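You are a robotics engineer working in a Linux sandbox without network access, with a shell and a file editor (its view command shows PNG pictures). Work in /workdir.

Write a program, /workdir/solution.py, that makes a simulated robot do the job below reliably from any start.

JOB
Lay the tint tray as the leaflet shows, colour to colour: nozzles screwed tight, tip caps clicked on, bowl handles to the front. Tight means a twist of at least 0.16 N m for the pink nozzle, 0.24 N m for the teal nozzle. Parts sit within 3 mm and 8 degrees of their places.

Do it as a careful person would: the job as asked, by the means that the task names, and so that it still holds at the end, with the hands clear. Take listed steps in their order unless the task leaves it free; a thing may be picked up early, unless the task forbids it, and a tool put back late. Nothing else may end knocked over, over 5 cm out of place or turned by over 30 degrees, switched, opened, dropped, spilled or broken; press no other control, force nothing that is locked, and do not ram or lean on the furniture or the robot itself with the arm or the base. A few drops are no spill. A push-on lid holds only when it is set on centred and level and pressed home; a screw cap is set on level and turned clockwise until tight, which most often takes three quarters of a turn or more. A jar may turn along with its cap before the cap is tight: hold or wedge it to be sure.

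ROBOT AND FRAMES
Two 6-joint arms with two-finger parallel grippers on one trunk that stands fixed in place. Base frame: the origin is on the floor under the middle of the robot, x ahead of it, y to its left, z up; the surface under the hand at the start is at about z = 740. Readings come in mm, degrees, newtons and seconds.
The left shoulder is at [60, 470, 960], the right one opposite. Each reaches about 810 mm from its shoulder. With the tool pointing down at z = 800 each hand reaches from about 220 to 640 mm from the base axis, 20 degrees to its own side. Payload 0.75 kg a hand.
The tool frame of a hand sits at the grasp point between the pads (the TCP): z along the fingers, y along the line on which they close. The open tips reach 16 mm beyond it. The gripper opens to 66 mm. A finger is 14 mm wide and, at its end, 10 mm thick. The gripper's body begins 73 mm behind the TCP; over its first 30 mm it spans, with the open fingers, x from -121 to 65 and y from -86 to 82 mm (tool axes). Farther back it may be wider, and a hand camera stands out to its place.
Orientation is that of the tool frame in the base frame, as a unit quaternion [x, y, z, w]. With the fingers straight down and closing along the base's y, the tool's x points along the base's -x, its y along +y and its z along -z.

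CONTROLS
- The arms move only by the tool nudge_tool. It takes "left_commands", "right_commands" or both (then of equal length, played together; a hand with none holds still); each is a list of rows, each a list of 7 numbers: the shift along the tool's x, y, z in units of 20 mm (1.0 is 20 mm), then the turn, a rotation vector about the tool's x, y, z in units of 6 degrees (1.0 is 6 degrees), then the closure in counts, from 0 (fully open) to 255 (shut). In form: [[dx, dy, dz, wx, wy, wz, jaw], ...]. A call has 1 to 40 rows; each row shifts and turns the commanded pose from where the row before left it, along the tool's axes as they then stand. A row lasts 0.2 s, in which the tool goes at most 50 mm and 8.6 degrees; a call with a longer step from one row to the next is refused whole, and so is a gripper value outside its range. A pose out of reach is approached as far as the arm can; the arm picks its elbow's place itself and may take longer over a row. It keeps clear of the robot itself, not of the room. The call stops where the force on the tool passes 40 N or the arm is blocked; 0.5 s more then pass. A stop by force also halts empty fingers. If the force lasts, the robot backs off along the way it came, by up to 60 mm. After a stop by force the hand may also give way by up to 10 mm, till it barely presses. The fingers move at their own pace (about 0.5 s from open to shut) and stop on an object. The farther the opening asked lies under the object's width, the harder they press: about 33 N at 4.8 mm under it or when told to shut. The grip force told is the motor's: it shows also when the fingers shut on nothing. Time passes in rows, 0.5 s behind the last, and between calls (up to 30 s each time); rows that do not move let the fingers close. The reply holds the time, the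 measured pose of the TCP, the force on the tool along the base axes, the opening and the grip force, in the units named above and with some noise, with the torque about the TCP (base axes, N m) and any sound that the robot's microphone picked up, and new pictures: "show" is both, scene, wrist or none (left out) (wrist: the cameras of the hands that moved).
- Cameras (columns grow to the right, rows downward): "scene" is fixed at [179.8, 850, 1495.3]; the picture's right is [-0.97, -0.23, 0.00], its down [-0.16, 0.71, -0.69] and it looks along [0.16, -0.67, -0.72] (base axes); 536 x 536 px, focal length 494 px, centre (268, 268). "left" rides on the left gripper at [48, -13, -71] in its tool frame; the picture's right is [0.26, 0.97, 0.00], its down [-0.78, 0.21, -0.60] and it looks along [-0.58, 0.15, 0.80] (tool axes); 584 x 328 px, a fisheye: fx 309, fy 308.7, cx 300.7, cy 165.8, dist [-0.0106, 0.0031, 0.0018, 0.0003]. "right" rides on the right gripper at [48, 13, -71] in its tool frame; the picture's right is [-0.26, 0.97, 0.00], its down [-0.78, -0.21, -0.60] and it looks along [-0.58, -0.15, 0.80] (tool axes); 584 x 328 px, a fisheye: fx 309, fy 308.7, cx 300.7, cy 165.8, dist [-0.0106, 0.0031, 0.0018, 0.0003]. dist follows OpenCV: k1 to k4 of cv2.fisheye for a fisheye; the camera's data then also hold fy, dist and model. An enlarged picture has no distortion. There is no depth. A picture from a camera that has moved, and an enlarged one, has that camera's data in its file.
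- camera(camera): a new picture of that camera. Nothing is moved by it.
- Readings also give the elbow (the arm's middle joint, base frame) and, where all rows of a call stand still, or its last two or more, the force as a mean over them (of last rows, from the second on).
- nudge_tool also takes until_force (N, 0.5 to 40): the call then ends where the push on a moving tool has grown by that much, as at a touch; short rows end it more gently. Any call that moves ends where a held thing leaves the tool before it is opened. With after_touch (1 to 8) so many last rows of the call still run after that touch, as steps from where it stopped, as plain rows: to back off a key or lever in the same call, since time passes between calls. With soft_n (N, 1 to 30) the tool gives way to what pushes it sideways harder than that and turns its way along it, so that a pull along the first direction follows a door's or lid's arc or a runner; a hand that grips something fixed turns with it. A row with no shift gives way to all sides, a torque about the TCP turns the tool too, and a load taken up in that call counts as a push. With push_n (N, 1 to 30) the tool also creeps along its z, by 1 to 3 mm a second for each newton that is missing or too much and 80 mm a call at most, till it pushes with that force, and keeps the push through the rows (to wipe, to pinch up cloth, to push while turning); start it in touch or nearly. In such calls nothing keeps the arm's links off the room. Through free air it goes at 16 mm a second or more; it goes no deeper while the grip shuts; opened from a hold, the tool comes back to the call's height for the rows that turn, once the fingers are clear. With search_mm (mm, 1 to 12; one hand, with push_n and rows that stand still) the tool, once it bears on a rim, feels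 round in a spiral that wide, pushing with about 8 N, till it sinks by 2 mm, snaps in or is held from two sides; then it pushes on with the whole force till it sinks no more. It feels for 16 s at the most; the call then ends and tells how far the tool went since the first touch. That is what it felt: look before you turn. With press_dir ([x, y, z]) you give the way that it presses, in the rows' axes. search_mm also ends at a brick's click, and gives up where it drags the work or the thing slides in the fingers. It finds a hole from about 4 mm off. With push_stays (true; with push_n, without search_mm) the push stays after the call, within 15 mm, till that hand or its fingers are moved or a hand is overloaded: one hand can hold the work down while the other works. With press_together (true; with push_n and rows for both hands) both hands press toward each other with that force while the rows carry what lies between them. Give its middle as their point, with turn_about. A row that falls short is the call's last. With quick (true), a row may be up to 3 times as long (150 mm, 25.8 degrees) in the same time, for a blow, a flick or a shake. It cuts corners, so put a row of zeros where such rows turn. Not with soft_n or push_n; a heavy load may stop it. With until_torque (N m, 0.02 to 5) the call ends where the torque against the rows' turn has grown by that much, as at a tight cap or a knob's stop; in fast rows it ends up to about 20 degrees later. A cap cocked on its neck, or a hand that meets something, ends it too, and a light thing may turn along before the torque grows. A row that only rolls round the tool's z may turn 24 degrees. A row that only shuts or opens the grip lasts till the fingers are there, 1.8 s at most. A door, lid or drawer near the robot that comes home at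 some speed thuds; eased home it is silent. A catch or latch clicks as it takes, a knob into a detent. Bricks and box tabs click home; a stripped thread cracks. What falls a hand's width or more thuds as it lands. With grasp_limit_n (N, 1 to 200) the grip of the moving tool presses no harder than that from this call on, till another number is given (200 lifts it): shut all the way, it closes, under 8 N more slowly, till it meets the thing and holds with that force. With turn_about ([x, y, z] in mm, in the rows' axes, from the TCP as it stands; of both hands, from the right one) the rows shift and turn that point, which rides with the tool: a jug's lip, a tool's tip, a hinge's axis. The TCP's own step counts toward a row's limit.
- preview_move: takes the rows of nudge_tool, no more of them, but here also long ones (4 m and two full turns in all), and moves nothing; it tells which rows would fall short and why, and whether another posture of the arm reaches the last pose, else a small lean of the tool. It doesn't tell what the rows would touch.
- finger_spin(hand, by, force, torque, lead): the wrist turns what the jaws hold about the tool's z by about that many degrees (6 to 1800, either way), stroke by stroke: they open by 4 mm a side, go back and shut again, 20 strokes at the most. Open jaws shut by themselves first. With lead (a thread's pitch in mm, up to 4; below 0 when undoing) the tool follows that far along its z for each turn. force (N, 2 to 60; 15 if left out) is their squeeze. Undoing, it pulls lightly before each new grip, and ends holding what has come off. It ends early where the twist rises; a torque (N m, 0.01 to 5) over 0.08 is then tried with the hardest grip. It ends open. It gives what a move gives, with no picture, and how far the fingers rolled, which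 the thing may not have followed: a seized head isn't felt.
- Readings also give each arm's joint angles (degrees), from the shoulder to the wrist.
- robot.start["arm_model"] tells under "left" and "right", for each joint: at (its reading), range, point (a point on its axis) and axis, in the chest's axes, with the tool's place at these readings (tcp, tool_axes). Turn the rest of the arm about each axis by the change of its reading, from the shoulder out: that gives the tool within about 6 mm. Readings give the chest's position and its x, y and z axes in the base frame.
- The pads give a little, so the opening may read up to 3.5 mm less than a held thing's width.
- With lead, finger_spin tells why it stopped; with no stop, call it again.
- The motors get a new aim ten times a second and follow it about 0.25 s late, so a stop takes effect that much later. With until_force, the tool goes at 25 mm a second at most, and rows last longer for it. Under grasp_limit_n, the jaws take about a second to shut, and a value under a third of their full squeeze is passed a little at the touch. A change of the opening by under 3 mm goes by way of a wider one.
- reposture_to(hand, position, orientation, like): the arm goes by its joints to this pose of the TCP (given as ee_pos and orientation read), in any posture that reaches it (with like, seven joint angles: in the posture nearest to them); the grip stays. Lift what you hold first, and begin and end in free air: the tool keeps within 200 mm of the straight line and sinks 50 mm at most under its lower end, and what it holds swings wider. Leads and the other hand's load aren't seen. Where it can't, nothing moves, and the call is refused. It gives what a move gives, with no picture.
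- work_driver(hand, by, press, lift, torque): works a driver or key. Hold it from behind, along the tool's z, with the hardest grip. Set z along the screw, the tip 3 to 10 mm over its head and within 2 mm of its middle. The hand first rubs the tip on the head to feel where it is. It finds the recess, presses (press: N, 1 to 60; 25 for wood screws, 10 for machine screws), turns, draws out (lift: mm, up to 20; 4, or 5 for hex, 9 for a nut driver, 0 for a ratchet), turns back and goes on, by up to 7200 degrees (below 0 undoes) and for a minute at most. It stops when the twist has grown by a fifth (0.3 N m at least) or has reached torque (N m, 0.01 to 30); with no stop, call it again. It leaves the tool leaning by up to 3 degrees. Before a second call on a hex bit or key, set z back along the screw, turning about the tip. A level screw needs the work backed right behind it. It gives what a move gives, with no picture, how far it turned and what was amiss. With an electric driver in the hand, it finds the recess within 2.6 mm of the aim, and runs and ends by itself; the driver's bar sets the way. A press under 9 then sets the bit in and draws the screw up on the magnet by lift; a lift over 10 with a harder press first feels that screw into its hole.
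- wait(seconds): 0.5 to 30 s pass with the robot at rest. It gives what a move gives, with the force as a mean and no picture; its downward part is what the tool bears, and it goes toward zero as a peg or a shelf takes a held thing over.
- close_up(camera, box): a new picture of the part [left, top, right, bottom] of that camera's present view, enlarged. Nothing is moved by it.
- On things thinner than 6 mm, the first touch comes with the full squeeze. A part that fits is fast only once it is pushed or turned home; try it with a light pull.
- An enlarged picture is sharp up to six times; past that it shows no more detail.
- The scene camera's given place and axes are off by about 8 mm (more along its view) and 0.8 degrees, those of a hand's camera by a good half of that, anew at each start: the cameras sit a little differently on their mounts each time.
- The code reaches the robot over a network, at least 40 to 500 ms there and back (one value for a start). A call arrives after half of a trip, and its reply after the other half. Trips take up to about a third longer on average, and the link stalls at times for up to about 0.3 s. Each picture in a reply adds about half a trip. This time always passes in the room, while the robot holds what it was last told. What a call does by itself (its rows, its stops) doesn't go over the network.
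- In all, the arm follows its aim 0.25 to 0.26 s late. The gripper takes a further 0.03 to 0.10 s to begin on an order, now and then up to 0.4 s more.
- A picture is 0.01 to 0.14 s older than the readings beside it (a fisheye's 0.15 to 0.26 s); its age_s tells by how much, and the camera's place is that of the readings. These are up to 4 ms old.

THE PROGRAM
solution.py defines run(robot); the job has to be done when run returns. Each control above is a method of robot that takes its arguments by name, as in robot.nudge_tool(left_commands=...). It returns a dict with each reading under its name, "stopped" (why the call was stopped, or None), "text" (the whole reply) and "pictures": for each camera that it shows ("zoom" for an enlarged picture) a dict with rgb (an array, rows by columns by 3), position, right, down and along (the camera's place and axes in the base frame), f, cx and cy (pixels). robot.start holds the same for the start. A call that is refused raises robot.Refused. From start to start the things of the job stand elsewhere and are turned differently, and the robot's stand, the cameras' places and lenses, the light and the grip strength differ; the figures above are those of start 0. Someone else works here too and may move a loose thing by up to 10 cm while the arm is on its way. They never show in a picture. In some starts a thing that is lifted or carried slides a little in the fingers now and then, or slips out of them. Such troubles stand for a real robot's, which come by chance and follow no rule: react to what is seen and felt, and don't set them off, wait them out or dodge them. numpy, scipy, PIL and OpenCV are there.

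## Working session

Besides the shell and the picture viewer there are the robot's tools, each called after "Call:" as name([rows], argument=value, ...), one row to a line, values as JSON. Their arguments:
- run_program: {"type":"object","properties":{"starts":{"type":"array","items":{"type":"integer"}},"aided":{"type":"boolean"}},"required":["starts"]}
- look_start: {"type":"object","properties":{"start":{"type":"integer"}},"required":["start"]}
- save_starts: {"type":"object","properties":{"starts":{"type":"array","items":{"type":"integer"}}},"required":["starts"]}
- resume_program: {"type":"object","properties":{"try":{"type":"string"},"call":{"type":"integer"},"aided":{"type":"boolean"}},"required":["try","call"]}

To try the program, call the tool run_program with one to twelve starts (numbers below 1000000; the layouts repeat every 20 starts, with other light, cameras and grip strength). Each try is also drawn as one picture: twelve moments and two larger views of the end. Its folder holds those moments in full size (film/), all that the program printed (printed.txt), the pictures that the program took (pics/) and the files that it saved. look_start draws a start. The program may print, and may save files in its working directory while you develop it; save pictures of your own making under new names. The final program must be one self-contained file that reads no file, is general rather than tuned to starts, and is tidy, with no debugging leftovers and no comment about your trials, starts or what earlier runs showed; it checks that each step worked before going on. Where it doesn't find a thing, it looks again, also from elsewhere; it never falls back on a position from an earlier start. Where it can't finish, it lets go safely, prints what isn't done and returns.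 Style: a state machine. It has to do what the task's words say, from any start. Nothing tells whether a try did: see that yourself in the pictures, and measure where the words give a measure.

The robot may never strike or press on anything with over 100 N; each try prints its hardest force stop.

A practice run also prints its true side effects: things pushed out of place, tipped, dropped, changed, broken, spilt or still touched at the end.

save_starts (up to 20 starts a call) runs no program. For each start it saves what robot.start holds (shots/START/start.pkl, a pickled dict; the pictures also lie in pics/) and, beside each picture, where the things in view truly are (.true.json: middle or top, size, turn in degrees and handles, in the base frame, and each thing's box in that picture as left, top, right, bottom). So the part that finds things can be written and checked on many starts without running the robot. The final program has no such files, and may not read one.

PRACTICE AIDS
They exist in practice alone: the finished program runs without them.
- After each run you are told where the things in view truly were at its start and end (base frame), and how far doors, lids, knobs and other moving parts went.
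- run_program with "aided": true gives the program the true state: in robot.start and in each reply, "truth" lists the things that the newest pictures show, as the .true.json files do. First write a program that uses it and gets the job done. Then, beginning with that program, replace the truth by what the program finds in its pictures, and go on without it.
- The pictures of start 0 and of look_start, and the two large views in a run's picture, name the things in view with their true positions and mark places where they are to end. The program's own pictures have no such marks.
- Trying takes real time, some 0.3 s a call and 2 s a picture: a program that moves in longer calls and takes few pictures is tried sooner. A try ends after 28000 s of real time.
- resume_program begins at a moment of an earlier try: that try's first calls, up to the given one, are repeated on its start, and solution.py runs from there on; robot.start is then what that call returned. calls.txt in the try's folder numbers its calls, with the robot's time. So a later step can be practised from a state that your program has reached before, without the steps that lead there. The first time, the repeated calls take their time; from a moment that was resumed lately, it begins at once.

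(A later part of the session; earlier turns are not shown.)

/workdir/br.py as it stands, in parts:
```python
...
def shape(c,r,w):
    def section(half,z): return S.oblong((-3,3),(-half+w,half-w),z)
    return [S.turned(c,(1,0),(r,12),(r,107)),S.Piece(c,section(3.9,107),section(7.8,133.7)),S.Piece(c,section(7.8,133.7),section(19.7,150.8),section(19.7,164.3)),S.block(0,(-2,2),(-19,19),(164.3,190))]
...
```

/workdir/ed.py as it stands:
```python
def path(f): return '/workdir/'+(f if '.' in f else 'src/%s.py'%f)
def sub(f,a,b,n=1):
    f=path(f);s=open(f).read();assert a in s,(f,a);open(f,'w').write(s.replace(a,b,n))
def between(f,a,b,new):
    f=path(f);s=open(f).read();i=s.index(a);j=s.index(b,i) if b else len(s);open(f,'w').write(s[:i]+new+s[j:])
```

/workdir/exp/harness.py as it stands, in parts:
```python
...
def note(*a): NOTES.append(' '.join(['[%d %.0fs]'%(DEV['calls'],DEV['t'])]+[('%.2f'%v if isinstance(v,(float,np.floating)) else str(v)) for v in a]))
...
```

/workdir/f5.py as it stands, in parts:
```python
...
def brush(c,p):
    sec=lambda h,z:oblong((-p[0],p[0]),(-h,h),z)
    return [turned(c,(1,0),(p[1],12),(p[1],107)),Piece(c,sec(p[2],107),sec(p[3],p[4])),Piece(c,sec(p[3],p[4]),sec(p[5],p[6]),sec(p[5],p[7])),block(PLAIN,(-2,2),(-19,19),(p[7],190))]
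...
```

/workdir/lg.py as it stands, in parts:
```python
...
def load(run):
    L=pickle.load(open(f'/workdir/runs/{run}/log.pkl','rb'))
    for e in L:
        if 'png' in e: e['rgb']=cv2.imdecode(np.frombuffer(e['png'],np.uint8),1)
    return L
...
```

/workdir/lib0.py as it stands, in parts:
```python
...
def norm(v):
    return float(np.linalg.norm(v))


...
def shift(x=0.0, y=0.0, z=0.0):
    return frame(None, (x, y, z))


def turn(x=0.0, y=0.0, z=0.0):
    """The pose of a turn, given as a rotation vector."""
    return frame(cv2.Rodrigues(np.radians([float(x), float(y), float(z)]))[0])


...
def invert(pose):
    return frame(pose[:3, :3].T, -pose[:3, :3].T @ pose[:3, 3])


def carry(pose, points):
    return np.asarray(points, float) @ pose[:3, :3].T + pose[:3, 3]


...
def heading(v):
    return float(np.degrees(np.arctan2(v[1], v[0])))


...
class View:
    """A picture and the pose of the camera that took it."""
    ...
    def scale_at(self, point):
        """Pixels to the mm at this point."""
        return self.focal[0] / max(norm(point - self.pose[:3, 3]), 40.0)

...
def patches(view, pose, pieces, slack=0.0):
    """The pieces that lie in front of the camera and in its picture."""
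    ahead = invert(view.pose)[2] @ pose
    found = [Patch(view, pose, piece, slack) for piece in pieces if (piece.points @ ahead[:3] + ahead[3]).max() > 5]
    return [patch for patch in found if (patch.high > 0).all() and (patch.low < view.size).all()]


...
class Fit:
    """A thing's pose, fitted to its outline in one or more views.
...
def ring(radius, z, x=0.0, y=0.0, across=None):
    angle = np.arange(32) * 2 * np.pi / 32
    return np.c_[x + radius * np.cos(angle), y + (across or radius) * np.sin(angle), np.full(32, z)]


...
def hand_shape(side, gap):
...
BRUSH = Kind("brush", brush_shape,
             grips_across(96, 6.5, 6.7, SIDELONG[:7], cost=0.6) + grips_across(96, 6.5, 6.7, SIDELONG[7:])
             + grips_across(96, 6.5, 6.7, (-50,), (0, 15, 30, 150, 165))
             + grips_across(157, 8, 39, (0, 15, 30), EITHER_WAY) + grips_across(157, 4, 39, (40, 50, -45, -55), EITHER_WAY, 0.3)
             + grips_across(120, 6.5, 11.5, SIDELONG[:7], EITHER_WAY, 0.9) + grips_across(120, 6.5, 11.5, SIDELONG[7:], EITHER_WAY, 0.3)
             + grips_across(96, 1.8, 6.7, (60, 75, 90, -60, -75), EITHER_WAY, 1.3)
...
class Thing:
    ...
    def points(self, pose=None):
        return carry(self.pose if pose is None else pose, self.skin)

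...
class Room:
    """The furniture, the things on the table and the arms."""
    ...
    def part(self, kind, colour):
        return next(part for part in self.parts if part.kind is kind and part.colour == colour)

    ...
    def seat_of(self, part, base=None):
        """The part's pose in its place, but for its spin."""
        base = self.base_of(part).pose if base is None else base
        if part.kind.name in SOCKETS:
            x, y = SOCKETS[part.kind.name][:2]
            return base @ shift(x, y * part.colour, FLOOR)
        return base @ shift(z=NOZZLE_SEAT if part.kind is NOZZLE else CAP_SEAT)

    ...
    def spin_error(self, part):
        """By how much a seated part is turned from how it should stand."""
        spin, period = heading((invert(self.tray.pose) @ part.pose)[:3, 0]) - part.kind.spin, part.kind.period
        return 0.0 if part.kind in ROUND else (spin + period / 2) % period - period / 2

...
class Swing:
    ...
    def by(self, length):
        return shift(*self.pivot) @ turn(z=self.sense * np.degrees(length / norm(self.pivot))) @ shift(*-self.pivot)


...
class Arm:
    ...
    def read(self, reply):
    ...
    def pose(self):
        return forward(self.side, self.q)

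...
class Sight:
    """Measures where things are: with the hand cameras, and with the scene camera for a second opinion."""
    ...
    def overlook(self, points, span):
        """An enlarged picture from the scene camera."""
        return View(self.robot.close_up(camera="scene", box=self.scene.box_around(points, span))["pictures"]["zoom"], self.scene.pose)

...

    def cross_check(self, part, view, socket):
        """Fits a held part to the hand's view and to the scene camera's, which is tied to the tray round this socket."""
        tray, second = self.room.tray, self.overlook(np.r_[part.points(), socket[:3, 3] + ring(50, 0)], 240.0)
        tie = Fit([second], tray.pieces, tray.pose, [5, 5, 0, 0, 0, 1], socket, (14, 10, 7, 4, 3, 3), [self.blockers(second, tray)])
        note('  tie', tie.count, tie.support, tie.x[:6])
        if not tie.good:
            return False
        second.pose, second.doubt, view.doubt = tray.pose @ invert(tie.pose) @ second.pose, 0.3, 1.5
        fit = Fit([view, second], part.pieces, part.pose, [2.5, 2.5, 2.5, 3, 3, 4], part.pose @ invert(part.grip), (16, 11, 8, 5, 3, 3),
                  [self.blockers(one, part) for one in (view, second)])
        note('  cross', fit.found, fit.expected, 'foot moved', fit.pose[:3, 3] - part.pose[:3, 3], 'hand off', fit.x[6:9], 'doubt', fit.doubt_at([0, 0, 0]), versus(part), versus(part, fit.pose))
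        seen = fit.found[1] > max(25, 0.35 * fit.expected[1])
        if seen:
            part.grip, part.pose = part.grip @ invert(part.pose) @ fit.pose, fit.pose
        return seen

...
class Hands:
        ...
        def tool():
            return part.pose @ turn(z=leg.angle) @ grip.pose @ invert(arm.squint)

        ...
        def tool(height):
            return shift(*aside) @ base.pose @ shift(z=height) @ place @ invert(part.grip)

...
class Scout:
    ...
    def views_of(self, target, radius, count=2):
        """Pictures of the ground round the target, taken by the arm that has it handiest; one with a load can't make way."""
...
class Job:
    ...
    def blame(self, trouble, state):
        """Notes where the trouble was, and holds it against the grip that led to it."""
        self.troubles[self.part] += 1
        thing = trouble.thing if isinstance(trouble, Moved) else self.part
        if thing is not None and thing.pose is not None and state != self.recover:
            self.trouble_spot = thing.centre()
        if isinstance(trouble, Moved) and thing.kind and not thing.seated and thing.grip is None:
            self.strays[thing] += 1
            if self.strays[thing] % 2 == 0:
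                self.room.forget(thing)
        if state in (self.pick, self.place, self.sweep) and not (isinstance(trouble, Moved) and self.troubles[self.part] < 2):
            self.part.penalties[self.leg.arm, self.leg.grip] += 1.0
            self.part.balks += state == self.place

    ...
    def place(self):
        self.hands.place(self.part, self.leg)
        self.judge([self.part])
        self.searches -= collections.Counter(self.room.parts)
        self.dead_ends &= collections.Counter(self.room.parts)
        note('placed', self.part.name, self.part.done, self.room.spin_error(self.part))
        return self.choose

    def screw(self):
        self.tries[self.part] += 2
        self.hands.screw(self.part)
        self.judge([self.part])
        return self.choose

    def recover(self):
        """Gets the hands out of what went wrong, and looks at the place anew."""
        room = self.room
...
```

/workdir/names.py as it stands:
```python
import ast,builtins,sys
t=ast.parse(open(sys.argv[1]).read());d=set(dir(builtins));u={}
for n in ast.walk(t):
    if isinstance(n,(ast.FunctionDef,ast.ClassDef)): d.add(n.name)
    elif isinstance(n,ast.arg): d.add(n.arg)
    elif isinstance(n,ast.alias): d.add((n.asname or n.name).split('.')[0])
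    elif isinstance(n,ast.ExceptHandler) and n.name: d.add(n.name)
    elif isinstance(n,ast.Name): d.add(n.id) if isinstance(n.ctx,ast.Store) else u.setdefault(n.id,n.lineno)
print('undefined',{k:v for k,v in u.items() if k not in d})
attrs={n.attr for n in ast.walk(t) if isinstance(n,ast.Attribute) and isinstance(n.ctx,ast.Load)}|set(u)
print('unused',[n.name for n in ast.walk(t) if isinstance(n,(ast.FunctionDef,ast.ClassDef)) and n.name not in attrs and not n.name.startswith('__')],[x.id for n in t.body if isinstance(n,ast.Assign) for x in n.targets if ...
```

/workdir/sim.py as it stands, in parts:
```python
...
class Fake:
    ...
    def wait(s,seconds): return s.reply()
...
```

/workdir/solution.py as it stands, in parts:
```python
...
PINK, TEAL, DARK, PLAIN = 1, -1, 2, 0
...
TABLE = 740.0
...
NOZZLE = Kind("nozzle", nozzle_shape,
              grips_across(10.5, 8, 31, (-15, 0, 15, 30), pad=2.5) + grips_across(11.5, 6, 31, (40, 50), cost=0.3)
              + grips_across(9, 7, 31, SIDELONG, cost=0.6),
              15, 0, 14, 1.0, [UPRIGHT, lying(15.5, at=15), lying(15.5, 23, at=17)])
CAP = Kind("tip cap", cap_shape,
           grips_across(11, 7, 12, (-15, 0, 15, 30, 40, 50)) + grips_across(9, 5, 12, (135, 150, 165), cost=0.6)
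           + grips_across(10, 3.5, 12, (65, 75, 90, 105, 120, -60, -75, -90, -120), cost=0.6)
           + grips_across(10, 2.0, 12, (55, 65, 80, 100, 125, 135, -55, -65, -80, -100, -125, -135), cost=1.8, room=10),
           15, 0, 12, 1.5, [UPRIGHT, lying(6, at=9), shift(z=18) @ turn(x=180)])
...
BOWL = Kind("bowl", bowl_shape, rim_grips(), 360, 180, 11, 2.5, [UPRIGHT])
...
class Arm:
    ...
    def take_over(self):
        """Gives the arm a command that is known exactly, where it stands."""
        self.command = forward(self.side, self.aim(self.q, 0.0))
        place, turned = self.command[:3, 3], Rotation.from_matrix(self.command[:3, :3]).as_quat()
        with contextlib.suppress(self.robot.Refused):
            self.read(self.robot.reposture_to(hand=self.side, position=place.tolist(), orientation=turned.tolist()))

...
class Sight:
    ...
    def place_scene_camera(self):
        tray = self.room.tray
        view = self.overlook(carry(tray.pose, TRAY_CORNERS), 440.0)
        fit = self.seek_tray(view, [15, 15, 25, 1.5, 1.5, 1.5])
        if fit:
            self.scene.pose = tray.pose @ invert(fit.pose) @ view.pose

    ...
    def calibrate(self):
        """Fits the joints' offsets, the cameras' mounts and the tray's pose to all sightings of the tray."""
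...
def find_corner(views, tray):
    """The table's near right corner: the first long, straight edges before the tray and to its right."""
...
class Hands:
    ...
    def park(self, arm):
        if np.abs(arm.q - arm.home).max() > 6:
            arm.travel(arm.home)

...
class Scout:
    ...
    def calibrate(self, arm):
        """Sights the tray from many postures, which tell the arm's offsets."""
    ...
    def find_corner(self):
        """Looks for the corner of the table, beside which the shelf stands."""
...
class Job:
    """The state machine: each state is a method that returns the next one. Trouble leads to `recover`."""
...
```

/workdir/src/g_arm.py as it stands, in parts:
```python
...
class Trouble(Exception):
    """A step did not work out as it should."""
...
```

```bash
cd /workdir; cat exp/harness.py exp/common.py exp/z1.py | head -190; sed -n 818,856p runs/039_start112/notes.txt | cut -c1-260; grep -n "def _stands_at" -B2 -A14 src/g_arm.py; sed -n 1,40p src/g_arm.py
```

```text
# ================================================================ DEV HARNESS
import sys, pickle, time, base64, zlib, traceback, builtins
np.set_printoptions(precision=2,suppress=True,linewidth=190)
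LOG=[];DEV=dict(calls=0,truth={},t=0.0,checkpoints={},cpu=time.process_time())
NOTES=[]
def note(*a): NOTES.append(' '.join(['[%d %.0fs]'%(DEV['calls'],DEV['t'])]+[('%.2f'%v if isinstance(v,(float,np.floating)) else str(v)) for v in a]))
class Logged:
    def __init__(s,robot):
        s.r=robot;s.Refused=robot.Refused;s.start=dict(robot.start);s._truth(robot.start)
    def _truth(s,r):
        if r.get('truth'):
            for t in r['truth']: DEV['truth'][t['name']]=dict(t,call=DEV['calls'])
    def __getattr__(s,name):
        def call(**k):
            DEV['calls']+=1
            r=getattr(s.r,name)(**k);s._truth(r);DEV['t']=r.get('time_s',DEV['t'])
            e=dict(tag='call',n=DEV['calls'],name=name,args={a:b for a,b in k.items() if 'commands' not in a},reply={a:b for a,b in r.items() if a not in('pictures','truth','text')})
            extra=[l for l in r['text'].split('\n') if l.strip() and not l.startswith(('left_','right_','time_s','chest','stops so far')) and 'joints allow a turn' not in l and name!='close_up']
            if extra: e['extra']=extra;note('   text:',' | '.join(extra)[:400])
            LOG.append(e);return r
        return call
TN={'bottle':'banded bottle','tube':'tint tube','brush':'colour brush','bowl':'colour bowl','nozzle':'nozzle','tip cap':'tip cap'}
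def tname(p): return p.name[:5]+TN[p.kind.name] if p.kind else {'tray':'tint tray'}.get(p.name,p.name)
def tpose(n,t):
    c=np.array(t['centre'],float)
    if 'tube' in n: return shift(*c)@turn(z=t['yaw']-90)@turn(y=95)@shift(z=-60)
    if 'colour brush' in n: return shift(c[0],c[1],753.5)@turn(z=t['yaw']+(90 if 'pink' in n else -90))@turn(y=90)@shift(z=-95)
    if 'bowl' in n: return shift(c[0],c[1],740)@turn(z=t['yaw'])@shift(x=-14.5)
    if 'tray' in n or 'rest' in n: return shift(c[0],c[1],740)@turn(z=t['yaw']+90)
    return shift(c[0],c[1],740)
def versus(thing,pose=None):
    t=DEV['truth'].get(tname(thing))
    if not t or DEV['calls']-t['call']>0 or thing.pose is None: return ''
    pose=thing.pose if pose is None else pose
    mid=carry(pose,thing.middle if thing.name!='tray' else [0,0,26])
    return 'err %s tilt true %s mine %.1f'%(mid-np.array(t['centre']),t.get('tilt'),angle_between(pose[:3,2],UP))
_look=Arm.look
def look(s,*a,**k):
    v=_look(s,*a,**k);v.n=DEV['calls']
    LOG.append(dict(tag='view',n=v.n,side=s.side,png=cv2.imencode('.png',v.rgb)[1].tobytes(),pose=v.pose.copy(),f=v.focal[0],c=v.centre,state=state(s.room),truth={n:t for n,t in DEV['truth'].items() if t['call']==v.n}));return v
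Arm.look=look
_over=Sight.overlook
def overlook(s,*a,**k):
    v=_over(s,*a,**k);v.n=DEV['calls']
    LOG.append(dict(tag='view',n=v.n,side='scene',png=cv2.imencode('.png',v.rgb)[1].tobytes(),pose=v.pose.copy(),f=v.focal[0],c=v.centre,state=state(s.room),truth={n:t for n,t in DEV['truth'].items() if t['call']==v.n}));return v
Sight.overlook=overlook
_refit=Sight.refit;_fit=Sight.fit
def fit(s,thing,views,*a,**k):
    DEV['fit']=f=_fit(s,thing,views,*a,**k);LOG.append(dict(tag='fit',name=thing.name,views=[getattr(v,'n',None) for v in views],before=thing.pose.copy(),pose=f.pose,count=f.count,support=f.support));return f
def refit(s,thing,views,*a,**k):
    b=thing.pose.copy();r=_refit(s,thing,views,*a,**k);f=DEV['fit']
    note('  fit',thing.name,'OK' if r.good else 'DENIED' if r.denied else 'weak','n',f.found,'sup %.2f'%f.support,'moved',carry(f.pose,thing.middle)-carry(b,thing.middle),'%.1fdeg'%norm(turn_of(f.pose@invert(b))),'doubt %.1f'%f.doubt_at([0,0,0]),versus(thing));return r
Sight.fit=fit;Sight.refit=refit
_send=Arm.send
def send(s,goals,**k):
    try: _send(s,goals,**k)
    finally: LOG.append(dict(tag='send',n=DEV['calls'],side=s.side,rows=len(goals),aimed=s.aimed.copy(),angles=s.angles.copy(),edge=usual_lag(s.side,s.q)+s.trim,pose=s.pose.copy(),gap=s.gap,by=sys._getframe(2).f_code.co_name))
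Arm.send=send
_settle=Arm.settle
def settle(s,*a,**k):
    m=_settle(s,*a,**k);note('miss',m,DEV.pop('it',0));return m
Arm.settle=settle
PLAINTYPES=(int,float,bool,str,type(None),np.ndarray,np.floating,np.bool_)
def state(room):
    plain=lambda o,skip:{k:(v.copy() if isinstance(v,np.ndarray) else v) for k,v in vars(o).items() if isinstance(v,PLAINTYPES) and k not in skip}
    return dict(corner=room.corner,things={t.name:plain(t,('skin','middle','kind')) for t in [room.tray,room.rest]+room.parts},
        arms={a.side:dict(plain(a,('load',)),load=a.load and a.load.name) for a in room.arms})
def checkpoint(job,name):
    name+=' '+str(job.part and job.part.name)
    DEV['checkpoints'][DEV['calls']]=dict(state(job.room),name=name,lens=DEV['lens'],truth=dict(DEV['truth']),calls=DEV['calls'],tours=job.scout.tours,part=job.part and job.part.name,unweighed=[p.name for p in job.unweighed])
def restore(job,c):
    room=job.room;room.corner=c['corner'];by={t.name:t for t in [room.tray,room.rest]+room.parts}
    for n,d in c['things'].items(): vars(by[n]).update(d)
    for a in room.arms:
        vars(a).update(c['arms'][a.side]);a.load=a.load and by[a.load]
    job.scout.tours=c['tours'];job.part=by.get(c['part']);job.ready=True;job.unweighed=[by[n] for n in c['unweighed']]
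def harness(robot,work):
    c=pickle.loads(zlib.decompress(base64.b64decode(RESUME))) if RESUME else None
    r=Logged(robot)
    if c:
        DEV['calls']=c['calls'];DEV['truth']=dict(c['truth']);r.start=dict(c['arms']['left']['reply0'],pictures=c['lens']) if 0 else dict(r.start,pictures=c['lens'])
        if 'left_ee_pos' not in r.start: r.start=dict(r.wait(seconds=0.5),pictures=c['lens'])
    DEV['lens']={s:dict(p,rgb=np.zeros_like(p['rgb'])) for s,p in r.start['pictures'].items()}
    try: work(r,c)
    except Exception as e: note(traceback.format_exc());print('CRASH',repr(e)[:200])
    finally:
        note('END cpu %.0f'%(time.process_time()-DEV['cpu']));open('notes.txt','w').write('\n'.join(NOTES)+'\n');pickle.dump(LOG,open('log.pkl','wb'));pickle.dump(DEV['checkpoints'],open('checkpoints.pkl','wb'))
def tr(*names):
    return ' | '.join('%s %s yaw %s tilt %s'%(n,DEV['truth'][n]['centre'],DEV['truth'][n].get('yaw'),DEV['truth'][n].get('tilt')) for n in names if n in DEV['truth'] and DEV['truth'][n]['call']==DEV['calls'])
def run(robot): harness(robot,work)
def dev_log(arm,part,*a):
    T=DEV['truth']
    if not T: return
    arm.look(part.points(),60);n,b=T[part.name],T[part.name[:5]+'banded bottle']
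    note(*a,'tz %.2f F'%arm.torque[2],arm.force.round(),'noz',n['centre'],n['tilt'],'bot',b['yaw'],b['tilt'],'rel',wrap(n['yaw']-b['yaw']),'tray',T.get('tint tray',{}).get('centre'))

def dev_sweep(arm,part,brush,length):
    if not DEV['truth']: return
    arm.robot.camera(camera='scene');note('swept',length,'tail',brush.pose[:3,3],tr(tname(part),tname(brush)))
def work(robot,c):
    job=Job(robot)
    if c: restore(job,c)
    job.run(job.get_ready if not c else job.choose)
[1271 2088s] STATE choose pink brush
[1271 2088s] STATE plan teal brush
[1271 2088s] PLAN teal brush [('left', 19, np.int64(180), 4.4, 'F')]
[1271 2088s] STATE pick teal brush
[1274 2102s]   fit tray OK n [53] sup 0.87 moved [ 0.24 -0.4   0.3 ] 0.3deg doubt 1.5 err [ 4.37 -5.13 -0.44] tilt true 0 mine 0.3
[1274 2102s]   fit teal brush OK n [44] sup 1.00 moved [ 0.26  0.45 -0.27] 0.7deg doubt 2.4 err [ 3.27 -5.96  0.6 ] tilt true 90 mine 89.7
[1274 2102s]   fit pink bowl weak n [0] sup 0.00 moved [ 0. -0.  0.] 0.0deg doubt 4.6 err [ 7.19 -6.07 -0.87] tilt true 0 mine 0.4
[1276 2105s]   fit teal brush OK n [103] sup 0.92 moved [-0.75 -1.26 -1.18] 1.5deg doubt 1.2 err [ 2.53 -7.22 -0.58] tilt true 90 mine 89.8
[1280 2108s]   fit teal brush OK n [82] sup 0.88 moved [ 0.25 -1.01 -0.05] 0.2deg doubt 1.2 err [ 2.77 -8.23 -0.63] tilt true 90 mine 89.9
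[1288 2117s] miss [-0.28 -0.12 -0.91] 31
[1289 2119s] gap 38.90
[1293 2122s]   fit teal brush OK n [67] sup 0.77 moved [-0.48 -0.42  1.74] 0.4deg doubt 0.9 err [ 2.62 -4.53  0.12] tilt true 90 mine 90.5
[1293 2122s] STATE place teal brush
[1297 2142s]   fit teal brush OK n [56] sup 0.92 moved [10.38  0.83 -0.08] 7.4deg doubt 3.8 err [ 0.42 -1.37  3.72] tilt true 8 mine 7.1
[1297 2142s]   fit tray OK n [82] sup 1.00 moved [0.29 1.28 0.52] 0.2deg doubt 1.0 err [ 4.66 -3.85  0.09] tilt true 0 mine 0.5
[1299 2147s]   fit teal brush OK n [81] sup 0.69 moved [ 0.06 -0.22 -0.  ] 0.1deg doubt 1.0 err [-0.45 -2.1   3.62] tilt true 8 mine 7.3
[1300 2147s]   fit tray OK n [54] sup 1.00 moved [-0.52  0.47 -0.18] 0.1deg doubt 1.0 err [ 4.14 -3.38 -0.09] tilt true 0 mine 0.5
[1300 2147s]   fit tray OK n [34] sup 0.89 moved [-0.01  0.11  0.11] 0.1deg doubt 1.1 err [ 4.13 -3.27  0.02] tilt true 0 mine 0.4
[1301 2147s]   tie 88 0.97 [-0.95  1.56 -0.    0.   -0.   -0.12]
[1301 2147s]   cross [89 69] [116  88] foot moved [ 2.58 -2.55  1.03] hand off [-0.08  0.03 -0.3 ] doubt 1.76 err [-1.35 -2.13  3.62] tilt true 8 mine 7.3 err [-0.36 -3.25  4.43] tilt true 8 mine 8.2
[1308 2158s] miss [0.37 0.4  0.68] 10
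[1309 2158s]   fit teal brush OK n [89] sup 0.87 moved [-0.14  0.14 -0.03] 0.2deg doubt 0.9 err [ 0.68 -2.86  4.05] tilt true 1 mine 1.3
[1310 2158s]   fit tray OK n [43] sup 1.00 moved [-0.27 -0.08 -0.05] 0.1deg doubt 1.0 err [ 3.86 -3.35 -0.04] tilt true 0 mine 0.4
[1310 2158s]   fit tray OK n [37] sup 0.90 moved [0.05 0.1  0.18] 0.1deg doubt 1.0 err [ 3.91 -3.25  0.15] tilt true 0 mine 0.4
[1311 2158s]   tie 92 0.97 [-0.88  1.63 -0.    0.    0.   -0.14]
[1311 2158s]   cross [85 88] [102 103] foot moved [-3.19  6.26  0.22] hand off [ 0.29  0.03 -0.55] doubt 2.47 err [ 0.81 -2.92  4.16] tilt true 1 mine 1.3 err [-0.51 -0.16  4.39] tilt true 1 mine 1.1
[1313 2163s] miss [0.16 0.01 0.67] 2
[1330 2183s] pushed [ 0.1 -1.4  7.4] [452.33 -37.12 916.52]
[1331 2184s] HOP 0 0 height 2.93
[1332 2184s]   fit teal brush OK n [68] sup 0.80 moved [ 0.99 -0.12  0.07] 0.7deg doubt 1.3 err [-1.59 -0.82  4.2 ] tilt true 3 mine 0.5
[1333 2184s]   tie 116 0.99 [-0.81  1.71 -0.    0.   -0.   -0.1 ]
[1333 2184s]   cross [71 70] [91 89] foot moved [ 1.4   3.61 -0.2 ] hand off [ 0.29  0.1  -0.25] doubt 2.86 err [-1.59 -0.82  4.2 ] tilt true 3 mine 0.5 err [-1.08  0.76  3.96] tilt true 3 mine 1.8
[1335 2188s]    text: heard: thud
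[1340 2192s]   fit tray OK n [74] sup 0.95 moved [-0.45  0.14 -0.19] 0.2deg doubt 0.7 err [ 3.45 -3.11 -0.05] tilt true 0 mine 0.6
[1341 2192s]   fit teal brush DENIED n [1] sup 0.01 moved [-0.84  1.55 -0.04] 0.5deg doubt 2.7 err [68.7  36.38 71.33] tilt true 109 mine 0.6
[1341 2192s]   fit teal brush DENIED n [1] sup 0.01 moved [-0.14  3.   -0.05] 0.7deg doubt 10.1 err [68.7  36.38 71.33] tilt true 109 mine 0.6
[1341 2192s] TROUBLE the teal brush is not seen where it was put 
[1341 2192s] STATE recover teal brush
[1350 2225s]   fit tray OK n [145 169 112] sup 0.88 moved [2.03 0.55 0.44] 0.6deg doubt 1.4 err [ 5.48 -2.56  0.39] tilt true 0 mine 0.1
183-        self._stands_at(self.reading)
184-
185:    def _stands_at(self, reading):
186-        """Takes the joint angles that best suit both their own coarse readings and that of the tool's pose."""
187-        rough, weight = forward(self.side, self.joints), np.array([12.0] * 3 + [16.0] * 3)
188-        miss = np.r_[reading[:3, 3] - rough[:3, 3], turn_of(reading @ invert(rough))]
189-        rows = np.r_[jacobian(self.side, self.joints) * weight[:, None], np.eye(6) * 15.0]
190-        self.angles = self.joints + np.linalg.lstsq(rows, np.r_[miss * weight, np.zeros(6)], rcond=None)[0]
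191-        if self.load:
192-            self.load.pose = self.pose @ self.load.grip
193-
194-    @property
195-    def q(self):
196-        return self.angles + self.offset
197-
198-    @property
199-    def pose(self):
# ---------------------------------------------------------------- ways through the room

CRUISE = TABLE + 135.0
SLACK = 3.0
STRETCHED = 50.0


class Trouble(Exception):
    """A step did not work out as it should."""


class NoWay(Trouble):
    """An arm can't get to where it is wanted; it has not moved."""


class Moved(Trouble):
    """A thing is not where it was seen last."""

    def __init__(self, text, thing):
        super().__init__(text)
        self.thing = thing


def stride(a, b):
    """How far apart two poses of the tool are; a degree counts as 5 mm."""
    way = step_of(invert(a) @ b)
    return max(norm(way[:3]), 5.0 * norm(way[3:]))


def joint_line(side, a, b):
    count = int(max(np.abs(b - a) * [9, 10, 8, 5, 5, 5]) / 16) + 1
    return [a + (b - a) * (i + 1) / count for i in range(count)]


def tool_line(side, a, b):
    """The postures along the straight line between two poses; None if one is out of reach."""
    count = int(stride(a, b) / 12) + 1
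    path = postures_for(side, np.array([blend(a, b, i / count) for i in range(count + 1)]))
    return list(path[1:]) if within_range(path, SLACK).all() and np.abs(np.diff(path, axis=0)).max() < 20 else None
```

```bash
cd /workdir; rm -rf src_ctx13; cp -r src src_ctx13; grep -n "def ring" -A6 src/*.py; cat > e14a.py <<'E'
from ed import *
sub('h_sight','''    def cross_check(self, part, view, socket):
        """Fits a held part to the hand's view and to the scene camera's, which is tied to the tray round this socket."""
        tray, second = self.room.tray, self.overlook(np.r_[part.points(), socket[:3, 3] + ring(50, 0)], 240.0)
        tie = Fit([second], tray.pieces, tray.pose, [5, 5, 0, 0, 0, 1], socket, (14, 10, 7, 4, 3, 3), [self.blockers(second, tray)])
        note('  tie', tie.count, tie.support, tie.x[:6])
        if not tie.good:
            return False
        second.pose, second.doubt, view.doubt = tray.pose @ invert(tie.pose) @ second.pose, 0.3, 1.5
''','''    def tie(self, view, spread, socket):
        """Sets a view's pose right by the tray, which may be off by `spread` round this socket; whether it is seen well."""
        tray = self.room.tray
        fit = Fit([view], tray.pieces, tray.pose, spread, socket, (14, 10, 7, 4, 3, 3), [self.blockers(view, tray)])
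        note('  tie', fit.count, fit.support, fit.x[:6])
        if fit.good:
            view.pose, view.doubt = tray.pose @ invert(fit.pose) @ view.pose, 0.3
        return fit.good

    def stands_beside(self, brush, views):
        """Whether a brush that has been let go is seen standing beside its socket; it is given that pose."""
        socket = self.room.seat_of(brush)
        views = [view for view in views if self.tie(view, [4, 4, 3, 1, 1, 1], socket)]
        blockers = [self.blockers(view, brush) for view in views]
        upright = socket @ turn(z=heading((invert(socket) @ brush.pose)[:3, 0]))
        starts = [upright] + [upright @ turn(z=way) @ shift(12.0) @ turn(z=-way) for way in range(0, 360, 45)]
        fits = [Fit(views, brush.pieces, pose, [2, 2, 1, 2, 2, 8], pose @ shift(z=45), (12, 8, 5, 3, 3), blockers) for pose in starts]
        misses = [norm(carry(invert(socket) @ fit.pose, [0, 0, 45])[:2]) for fit in fits]
        within = max((fit.count for fit, miss in zip(fits, misses) if miss < 6.0), default=0)
        best = max(fits, key=lambda fit: fit.count)
        note('  beside', brush.name, len(views), within, [(fit.count, round(float(miss), 1)) for fit, miss in zip(fits, misses)], best.found, best.support)
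        beside = best.good and best.count > 1.2 * within + 10
        if beside:
            brush.pose = best.pose
        return beside

    def cross_check(self, part, view, socket):
        """Fits a held part to the hand's view and to the scene camera's, which is tied to the tray round this socket."""
        second = self.overlook(np.r_[part.points(), socket[:3, 3] + ring(50, 0)], 240.0)
        if not self.tie(second, [5, 5, 0, 0, 0, 1], socket):
            return False
        view.doubt = 1.5
''')
E
python e14a.py; python bld.py final; cp final_040.py solution.py
cat > t16.py <<'E'
import sys,pickle,numpy as np,cv2,types,time
np.set_printoptions(precision=2,suppress=True,linewidth=200)
S=types.ModuleType('S');exec(open('lib0.py').read(),S.__dict__)
S.note=lambda *a: print('   ',*a) if 'beside' in a[0] else None
def mk(e):
    rgb=cv2.imdecode(np.frombuffer(e['png'],np.uint8),1);P=e['pose']
    v=S.View(dict(rgb=rgb,right=P[:3,0],down=P[:3,1],along=P[:3,2],position=P[:3,3],f=e['f'],cx=e['c'][0],cy=e['c'][1]))
    a=e['state']['arms'][e['side']];tool=P@S.invert(a['mount'])
    v.fingers=S.patches(v,tool,S.hand_shape(e['side'],a['gap'])[:2],1.5*v.scale_at(tool[:3,3]));return v
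for run in sys.argv[1:]:
    L=[e for e in pickle.load(open(f'runs/{run}/log.pkl','rb')) if e['tag']=='view' and e['side']!='scene'][-3:]
    room=S.Room();by={t.name:t for t in [room.tray,room.rest]+room.parts}
    for n,d in L[0]['state']['things'].items(): vars(by[n]).update(d)
    sight=S.Sight.__new__(S.Sight);sight.room=room
    print(run)
    for n in ('pink brush','teal brush'):
        t=time.time();r=sight.stands_beside(by[n],[mk(e) for e in L]);print('   ->',r,'%.1fs'%(time.time()-t))
E
export OMP_NUM_THREADS=1 OPENBLAS_NUM_THREADS=1
(python t16.py 039_start10{0,1,2,3,4,8} > o16a.txt 2>&1 &  python t16.py 039_start1{09,12,13,14,15} > o16b.txt 2>&1; wait); cat o16a.txt o16b.txt
```

```text
src/c_shapes.py:8:def ring(radius, z, x=0.0, y=0.0, across=None):
src/c_shapes.py-9-    angle = np.arange(32) * 2 * np.pi / 32
src/c_shapes.py-10-    return np.c_[x + radius * np.cos(angle), y + (across or radius) * np.sin(angle), np.full(32, z)]
src/c_shapes.py-11-
src/c_shapes.py-12-
src/c_shapes.py-13-def oblong(xs, ys, z):
src/c_shapes.py-14-    return np.array([[xs[0], ys[0], z], [xs[1], ys[0], z], [xs[1], ys[1], z], [xs[0], ys[1], z]], float)
039_start100
      beside pink brush 3 10 [(10, 1.2), (6, 11.1), (0, 12.0), (12, 10.9), (8, 11.6), (6, 9.1), (2, 12.0), (20, 7.5), (10, 10.3)] [15  5  0] 0.8333333333333334
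   -> False 2.4s
      beside teal brush 3 129 [(128, 0.6), (96, 5.0), (129, 1.2), (123, 1.3), (123, 1.3), (104, 3.4), (126, 0.8), (49, 9.6), (97, 4.2)] [60 39 30] 0.9923076923076923
   -> False 4.9s
039_start101
      beside pink brush 3 35 [(35, 0.2), (44, 8.2), (18, 9.2), (10, 11.6), (10, 10.1), (35, 7.8), (27, 8.1), (14, 12.3), (31, 7.7)] [32 12  0] 0.6197183098591549
   -> False 5.4s
      beside teal brush 3 95 [(95, 1.0), (54, 10.2), (16, 11.5), (22, 10.6), (74, 7.9), (77, 6.7), (68, 7.4), (67, 7.1), (55, 11.4)] [52 21 22] 0.9313725490196079
   -> False 5.4s
039_start102
      beside pink brush 3 148 [(148, 0.8), (20, 13.9), (128, 7.2), (130, 6.6), (1, 8.5), (32, 7.7), (126, 3.8), (126, 3.5), (22, 14.3)] [43 29 76] 0.925
   -> False 5.2s
      beside teal brush 3 79 [(79, 1.2), (3, 12.5), (29, 9.2), (67, 7.8), (69, 7.0), (72, 3.1), (71, 4.7), (76, 8.2), (75, 7.4)] [ 0 51 28] 0.9875
   -> False 3.9s
039_start103
      beside pink brush 3 148 [(148, 0.6), (114, 3.5), (79, 8.6), (94, 3.6), (83, 5.0), (15, 9.8), (104, 4.5), (95, 5.6), (101, 5.9)] [37 56 55] 0.9736842105263158
   -> False 5.3s
      beside teal brush 3 52 [(52, 0.6), (24, 9.4), (12, 9.3), (31, 11.1), (45, 7.2), (7, 10.6), (9, 8.6), (46, 10.9), (43, 10.7)] [ 0 46  6] 1.0
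   -> False 4.3s
039_start104
      beside pink brush 3 114 [(114, 0.8), (22, 7.6), (108, 3.2), (91, 7.1), (110, 1.6), (74, 5.5), (109, 2.4), (65, 7.0), (15, 11.8)] [57 11 46] 0.9827586206896551
   -> False 4.7s
      beside teal brush 3 70 [(70, 0.3), (31, 8.5), (25, 10.0), (71, 6.9), (47, 9.3), (13, 7.2), (65, 4.3), (57, 8.9), (43, 10.7)] [ 9 42 20] 0.9102564102564102
   -> False 4.4s
039_start108
      beside pink brush 3 57 [(57, 0.9), (16, 7.8), (40, 10.0), (37, 8.7), (46, 8.4), (46, 8.9), (43, 8.3), (28, 7.6), (26, 6.4)] [43 14  0] 0.9661016949152542
   -> False 3.7s
      beside teal brush 3 60 [(60, 1.3), (20, 8.6), (44, 5.8), (60, 7.8), (63, 8.1), (55, 5.9), (55, 4.0), (43, 10.9), (38, 10.5)] [13 42  8] 0.8513513513513513
   -> False 4.0s
039_start109
      beside pink brush 3 81 [(81, 0.4), (18, 7.0), (41, 10.8), (79, 5.8), (54, 6.0), (65, 5.4), (74, 5.9), (79, 6.0), (4, 11.8)] [29  3 49] 0.8901098901098901
   -> False 5.9s
      beside teal brush 3 75 [(75, 0.5), (44, 7.2), (50, 5.8), (46, 9.8), (62, 5.3), (17, 7.7), (12, 11.3), (41, 11.2), (41, 10.6)] [ 0 43 32] 1.0
   -> False 3.6s
039_start112
      beside pink brush 3 103 [(103, 0.6), (76, 5.9), (80, 5.6), (86, 5.6), (9, 11.5), (66, 5.6), (58, 8.8), (79, 5.7), (87, 1.9)] [10 56 37] 0.9809523809523809
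   -> False 5.6s
      beside teal brush 3 54 [(54, 0.9), (18, 8.7), (29, 7.1), (37, 9.6), (36, 10.5), (0, 8.5), (0, 11.7), (53, 10.9), (50, 9.8)] [39  0 15] 0.9152542372881356
   -> False 4.5s
039_start113
      beside pink brush 3 84 [(84, 1.2), (48, 7.1), (49, 9.2), (63, 9.4), (11, 7.2), (8, 9.4), (5, 11.7), (74, 8.4), (17, 13.8)] [ 0 20 64] 0.875
   -> False 5.0s
      beside teal brush 3 83 [(83, 0.9), (75, 7.3), (77, 3.6), (58, 5.8), (53, 9.6), (51, 8.9), (2, 11.5), (36, 11.6), (75, 7.8)] [55  0 28] 0.9120879120879121
   -> False 4.3s
039_start114
      beside pink brush 3 109 [(95, 0.5), (23, 15.6), (56, 9.5), (109, 5.6), (27, 8.8), (5, 11.7), (78, 8.2), (80, 8.1), (14, 8.2)] [79  0 30] 0.9478260869565217
   -> False 4.8s
      beside teal brush 3 89 [(89, 0.6), (78, 4.7), (88, 1.7), (67, 5.7), (78, 4.3), (71, 5.4), (29, 10.0), (36, 10.9), (67, 6.7)] [28 51 10] 0.9368421052631579
   -> False 4.2s
039_start115
      beside pink brush 3 153 [(153, 1.0), (34, 6.9), (120, 5.2), (136, 4.1), (9, 14.5), (40, 7.9), (142, 4.4), (130, 5.6), (8, 8.2)] [76 28 49] 0.9683544303797469
   -> False 5.7s
      beside teal brush 3 74 [(72, 0.7), (74, 2.3), (54, 6.7), (70, 7.2), (68, 7.8), (1, 11.9), (30, 8.4), (70, 5.5), (67, 6.4)] [27 47  0] 0.9736842105263158
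   -> False 4.4s
```

```bash
cd /workdir; cat > e14b.py <<'E'
from ed import *
sub('l_job','''        if state in (self.pick, self.place, self.sweep) and not (isinstance(trouble, Moved) and self.troubles[self.part] < 2):
''','''        handling = state in (self.pick, self.place, self.inspect, self.sweep)
        if handling and not (isinstance(trouble, Moved) and self.troubles[self.part] < 2):
''')
sub('l_job','''        note('placed', self.part.name, self.part.done, self.room.spin_error(self.part))
        return self.choose
''','''        note('placed', self.part.name, self.part.done, self.room.spin_error(self.part))
        return self.inspect if self.part.kind is BRUSH and self.part.done else self.choose

    def inspect(self):
        """Looks at a brush from other sides, since one that stands straight before its socket seems to be in it."""
        brush = self.part
        if self.sight.stands_beside(brush, self.scout.views_of(carry(self.room.seat_of(brush), [0, 0, 80]), 130.0, 3)):
            brush.done = False
            raise Trouble("the %s stands beside its socket" % brush.name)
        return self.choose
''')
E
python e14b.py
python - <<'E'
import glob,os
d='/workdir/runs/040_start218/'
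cu=[l.split() for l in open(d+'calls.txt') if 'close_up' in l]
fs=sorted(int(os.path.basename(f).split('_')[0]) for f in glob.glob(d+'pics/*_zoom.png'))
print(len(cu),len(fs))
for c,f in zip(cu,fs):
    if 1340<f<1366: print(c,f)
E
sed -n 1294,1304p runs/040_start218/calls.txt; grep -n "def take_over" -A16 src/g_arm.py; grep -n "class Arm" -A32 src/g_arm.py; grep -n "seated" src/f_plan.py src/i_find.py
```

```text
299 299
['1288', '2246.8', 's', 'close_up'] 1347
['1289', '2247.4', 's', 'close_up'] 1348
['1296', '2255.3', 's', 'close_up'] 1355
['1297', '2255.9', 's', 'close_up'] 1356
['1300', '2273.4', 's', 'close_up'] 1359
['1302', '2276.1', 's', 'close_up'] 1361
['1306', '2279.8', 's', 'close_up'] 1365
1294 2254.0 s nudge_tool
1295 2255.1 s nudge_tool
1296 2255.3 s close_up
1297 2255.9 s close_up
1298 2267.7 s nudge_tool
1299 2273.2 s nudge_tool
1300 2273.4 s close_up
1301 2275.9 s nudge_tool
1302 2276.1 s close_up
1303 2277.4 s nudge_tool
1304 2278.5 s nudge_tool
225:    def take_over(self):
226-        """Gives the arm a command that is known exactly, where it stands."""
227-        self.command = forward(self.side, self.aim(self.q, 0.0))
228-        place, turned = self.command[:3, 3], Rotation.from_matrix(self.command[:3, :3]).as_quat()
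229-        with contextlib.suppress(self.robot.Refused):
230-            self.read(self.robot.reposture_to(hand=self.side, position=place.tolist(), orientation=turned.tolist()))
231-
232-    def _play(self, goals, options):
233-        """Plays rows through these commanded poses; returns why they were stopped, if they were.
234-
235-        The robot takes a row to 0.1 mm and 0.01 degrees.
236-        """
237-        rows, poses, pose, fell_short = [], [], self.command, False
238-        jaw = int(round(np.clip(255 * (1 - self.opening / OPEN), 0, 255)))
239-        for goal in goals:
240-            count = int(stride(pose, goal) / 42) + 1
241-            for target in [blend(pose, goal, (i + 1) / count) for i in range(count)]:
154:class Arm:
155-    """One arm. Poses and joint angles are true ones: the readings plus the calibrated offsets.
156-
157-    Friction lets a joint rest anywhere in a band round its command. The edges of that band, the
158-    usual lags plus a `trim` felt on the way, are added to the commands in advance.
159-    """
160-
161-    def __init__(self, robot, side, room):
162-        self.robot, self.side, self.room = robot, side, room
163-        self.lens = View(robot.start["pictures"][side])
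164-        self.offset = np.zeros(6)
165-        self.trim = np.zeros((2, 6))
166-        self.sightings = []
167-        self.opening, self.snaps = OPEN, 0
168-        self.load, self.hold, self.taken_at = None, 0.0, None
169-        self.squints = [0.0]
170-        self.leaving_gap = None
171-        self.read(robot.start)
172-        self.given_mount = self.mount = invert(self.reading) @ self.lens.given
173-        self.command = self.reading
174-        self.home = posture(side, HOMES[side])
175-
176-    def read(self, reply):
177-        side, way = self.side, 1 if self.side == "left" else -1
178-        self.reading = frame(Rotation.from_quat(reply[side + "_orientation"]).as_matrix(), reply[side + "_ee_pos"])
179-        self.joints = np.delete(reply[side + "_joint angles"], 2) * [-way, 1, 1, way, 1, way]
180-        self.gap, self.clock = reply[side + "_finger_gap"], reply["time_s"]
181-        self.force, self.torque = np.array(reply[side + "_contact_force"]), np.array(reply[side + "_ft_torque"])
182-        self.snaps += "snap" in reply["text"]
183-        self._stands_at(self.reading)
184-
185-    def _stands_at(self, reading):
186-        """Takes the joint angles that best suit both their own coarse readings and that of the tool's pose."""
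src/f_plan.py:102:        self.add([self.station(part.pose, part.seated), self.station(*seat, final=True)])
src/f_plan.py:248:    before = [(part.pose, part.seated) for part in parts]
src/f_plan.py:251:            part.pose, part.seated = room.seat_of(part) @ turn(z=part.kind.spin), True
src/f_plan.py:255:        for part, (pose, seated) in zip(parts, before):
src/f_plan.py:256:            part.pose, part.seated = pose, seated
src/f_plan.py:277:        for tube in [part for part in room.things() if part.kind is TUBE and not part.seated]:
src/f_plan.py:288:        staying = cost_of([] if part.seated or part.grip is not None else Planner(room, part).way_to_place())
src/i_find.py:156:    def find_seated(self, part, views):
src/i_find.py:158:        fits, part.seated, part.propped = [], True, False
src/i_find.py:164:        note('  seated?', part.name, best.count, best.support)
src/i_find.py:165:        part.seated = best.count >= 25 and best.support > 0.7
src/i_find.py:166:        part.pose = best.pose if part.seated else None
src/i_find.py:189:                    self.find_seated(part, views)
```

```bash
cd /workdir; cat > exp/z2.py <<'E'
class Job2(Job):
    def choose(self):
        if all(p.done for p in self.room.parts if p.kind is BRUSH) or self.robot.r and DEV['calls']>420: return None
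        return Job.choose(self)
def work(robot,c):
    r=robot.wait(seconds=0.5)
    pics={s:robot.camera(camera=s)['pictures'][s] for s in ('left','right','scene')}
    robot.start=dict(r,pictures=pics);DEV['lens']={s:dict(p,rgb=np.zeros_like(p['rgb'])) for s,p in pics.items()}
    job=Job2(robot);room=job.room;scout=job.scout
    room.tray.pose=shift(376,145,TABLE)@turn(z=-3)
    def seat():
        for p in room.parts:
            if p.kind is not BOWL:
                p.pose=room.seat_of(p)@turn(z=p.kind.spin);p.seated=p.done=True;p.fast=p.kind in (NOZZLE,CAP)
    seat()
    for arm in room.arms: arm.take_over()
    room.corner=room.tray.pose[:2,3]-[170,300]
    scout.calibrate(room.arms[0]);seat()
    scout.find_corner()
    scout.calibrate(room.arms[1]);seat()
    job.hands.park(room.arms[1]);job.sight.place_scene_camera()
    job.ready=True;job.unweighed=[]
    for p in room.parts:
        if p.kind is BOWL: job.searches[p]=5
    job.part=room.part(BRUSH,PINK)
    try: job.inspect();print('pink in')
    except Trouble as e: print(e)
    job.part=room.part(BRUSH,TEAL)
    job.leg=type('L',(),dict(arm=room.arms[0],grip=BRUSH.grips[23]))
    job.run(job.inspect)
    for arm in room.arms: job.hands.park(arm)
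    print([p.name for p in room.parts if not p.done])
E
python bld.py z2; python names.py solution.py | tail -3
```

```text
undefined {}
unused ['tpose', 'restore'] []
```

Call:
resume_program(try="040_start218", call=1300, aided=true)

```text
start 218: the program ran to its end; ended at 2494 s after 76 calls; force stops 0; side effects: none; picture: runs/041_start218/film.png
truly, at the start (base frame, mm): tint tray middle [375.0, 145.0, 766.0], turned -93.0 degrees; pink colour bowl middle [518.0, 439.0, 766.0], turned 30.0 degrees; pink banded bottle middle [680.0, -144.0, 797.0], turned -87.0 degrees; pink tint tube middle [298.0, -176.0, 750.0], turned -5.0 degrees; pink colour brush middle [523.0, 156.0, 753.0], turned -178.0 degrees; teal colour bowl middle [340.0, 410.0, 766.0], turned 1.0 degrees; teal banded bottle middle [533.0, -9.0, 797.0], turned -95.0 degrees; teal tint tube middle [370.0, -146.0, 750.0], turned -5.0 degrees; teal colour brush middle [578.0, 127.0, 753.0], turned -178.0 degrees; pink nozzle middle [534.0, -91.0, 765.0], turned -118.0 degrees; pink tip cap middle [391.0, -59.0, 749.0], turned -111.0 degrees; teal nozzle middle [449.0, -72.0, 765.0], turned -77.0 degrees; teal tip cap middle [524.0, -162.0, 749.0], turned -107.0 degrees; brush rest middle [551.0, 142.0, 745.0], turned -89.0 degrees; tint tray leaflet middle [764.0, 178.0, 873.0], turned -103.0 degrees
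truly, at the end (base frame, mm): tint tray middle [376.0, 146.0, 766.0], turned -93.0 degrees; pink colour bowl middle [518.0, 439.0, 766.0], turned 30.0 degrees; pink banded bottle middle [440.0, 179.0, 804.0], turned 131.0 degrees; pink tint tube middle [469.0, 265.0, 764.0], turned 5.0 degrees; pink colour brush middle [439.0, 282.0, 842.0], turned -11.0 degrees; teal colour bowl middle [340.0, 410.0, 766.0], turned 1.0 degrees; teal banded bottle middle [436.0, 108.0, 804.0], turned -111.0 degrees; teal tint tube middle [437.0, 51.0, 807.0], turned -152.0 degrees; teal colour brush middle [371.0, 44.0, 762.0], turned -93.0 degrees; pink nozzle middle [618.0, 247.0, 751.0], turned -78.0 degrees; teal nozzle middle [436.0, 108.0, 872.0], turned -129.0 degrees; teal tip cap middle [641.0, 231.0, 746.0], turned 179.0 degrees; pink mailer right front ear middle [305.0, 762.0, 741.0], turned to -0.0 degrees (shut 90.0, open 0.0); pink mailer front wall middle [303.0, 870.0, 741.0], turned to 0.0 degrees (shut 90.0, open 0.0); pink mailer right inner wall middle [385.0, 684.0, 741.0], turned to -0.0 degrees (shut 90.0, open 0.0); pink mailer right wall top middle [385.0, 717.0, 741.0], turned to -0.0 degrees (shut 90.0, open 0.0)
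truly, parts that move: pink mailer right inner wall turns from 90 (shut) to 0 (open) degrees: -0 at the start, -0 to -0 on the way, -0 at the end; pink mailer right front ear turns from 90 (shut) to 0 (open) degrees: -0 at the start, -0 to -0 on the way, -0 at the end; pink mailer front wall turns from 90 (shut) to 0 (open) degrees: 0 at the start, 0 to 0 on the way, 0 at the end; pink mailer right wall top turns from 90 (shut) to 0 (open) degrees: -0 at the start, -0 to -0 on the way, -0 at the end; pink mailer right outer wall turns from 90 (shut) to 0 (open) degrees: -0 at the start, -0 to -0 on the way, -0 at the end
pink in
['pink bowl', 'teal bowl']
```

```bash
cd /workdir; cp final_040.py solution.py; d=$(ls -dt runs/* | head -1); echo $d; grep -v "  fit \| miss \|text:" $d/notes.txt | cut -c1-250 | tail -80
```

```text
runs/041_start218
[32 2382s] calibrated left 8 [ 0.13  0.11 -0.11 -0.27  1.66  2.98] err [-4.82  1.42  0.  ] tilt true 0 mine 0.0
[38 2396s] corner 7 [ 227.18 -268.58]
[61 2440s] calibrated right 8 [ 1.15  0.16  0.21  2.34 -0.62 -0.99] err [-4.79  1.29  0.  ] tilt true 0 mine 0.0
[63 2447s] scene (206, np.float64(0.6358024691358025), array([ 6.39,  3.04,  5.57, -0.08, -0.49,  0.23]))
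[69 2465s]   tie 178 0.91 [-0.8   0.67 -0.61  0.06  0.07 -0.03]
[69 2465s]   tie 172 0.92 [-0.9   0.17 -0.52  0.18  0.3   0.04]
[69 2465s]   tie 120 0.76 [-0.99  0.7   0.53 -2.1   0.67 -0.07]
[69 2465s]   beside pink brush 3 149 [(149, 0.9), (17, 12.1), (43, 12.4), (67, 6.6), (109, 5.7), (147, 1.4), (110, 5.7), (74, 5.9), (65, 11.1)] [67 61 21] 0.82
[69 2465s] STATE inspect teal brush
[75 2483s]   tie 194 0.77 [ 0.23  0.9  -0.34  0.06  0.25  0.02]
[75 2483s]   tie 138 0.86 [ 0.78  0.15 -0.07  0.04  0.38 -0.  ]
[75 2483s]   tie 73 0.74 [ 0.33  0.29  0.32 -0.24  0.15 -0.11]
[75 2483s]   beside teal brush 3 4 [(4, 0.5), (2, 12.2), (5, 12.2), (10, 9.7), (8, 10.4), (21, 9.0), (3, 12.1), (7, 9.0), (7, 7.9)] [14  7  0] 0.10
[75 2483s] STATE choose teal brush
[76 2494s] END cpu 27
```

```bash
cd /workdir; ls runs/041_start218/film; python - <<'E'
import pickle,numpy as np,cv2
from PIL import Image
L=[e for e in pickle.load(open('runs/041_start218/log.pkl','rb')) if e['tag']=='view']
ims=[cv2.imdecode(np.frombuffer(e['png'],np.uint8),1) for e in [L[0],L[1]]+L[-6:]]
W=np.zeros((800,1600,3),np.uint8)
for k,i in enumerate(ims):
    s=400/max(i.shape[:2]);j=cv2.resize(i,None,fx=s,fy=s,interpolation=cv2.INTER_AREA);W[k//4*400:k//4*400+j.shape[0],k%4*400:k%4*400+j.shape[1]]=j
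Image.fromarray(W).save('/tmp/b.png')
print([(e['n'],e['side']) for e in [L[0],L[1]]+L[-6:]])
for n,t in L[0]['truth'].items(): print(n,t['centre'],t.get('tilt'))
E
```

```text
00_0s.png
01_70s.png
02_118s.png
03_226s.png
04_392s.png
05_623s.png
06_874s.png
07_1267s.png
08_1485s.png
09_1826s.png
10_2132s.png
11_2494s.png
[(10, 'left'), (12, 'left'), (65, 'left'), (67, 'left'), (69, 'left'), (71, 'left'), (73, 'left'), (75, 'left')]
tint tray [376.0, 146.0, 766.0] 0
pink colour bowl [518.0, 439.0, 766.0] 0
pink banded bottle [440.0, 179.0, 804.0] 0
pink tint tube [469.0, 265.0, 764.0] 96
pink colour brush [439.0, 282.0, 842.0] 2
teal colour bowl [340.0, 410.0, 766.0] 0
teal banded bottle [436.0, 108.0, 804.0] 0
teal tint tube [437.0, 51.0, 807.0] 0
teal colour brush [371.0, 44.0, 762.0] 90
pink nozzle [618.0, 247.0, 751.0] 114
teal nozzle [436.0, 108.0, 872.0] 0
teal tip cap [641.0, 231.0, 746.0] 90
brush rest [553.0, 140.0, 745.0] 0
tint tray leaflet [764.0, 178.0, 873.0] 0
```

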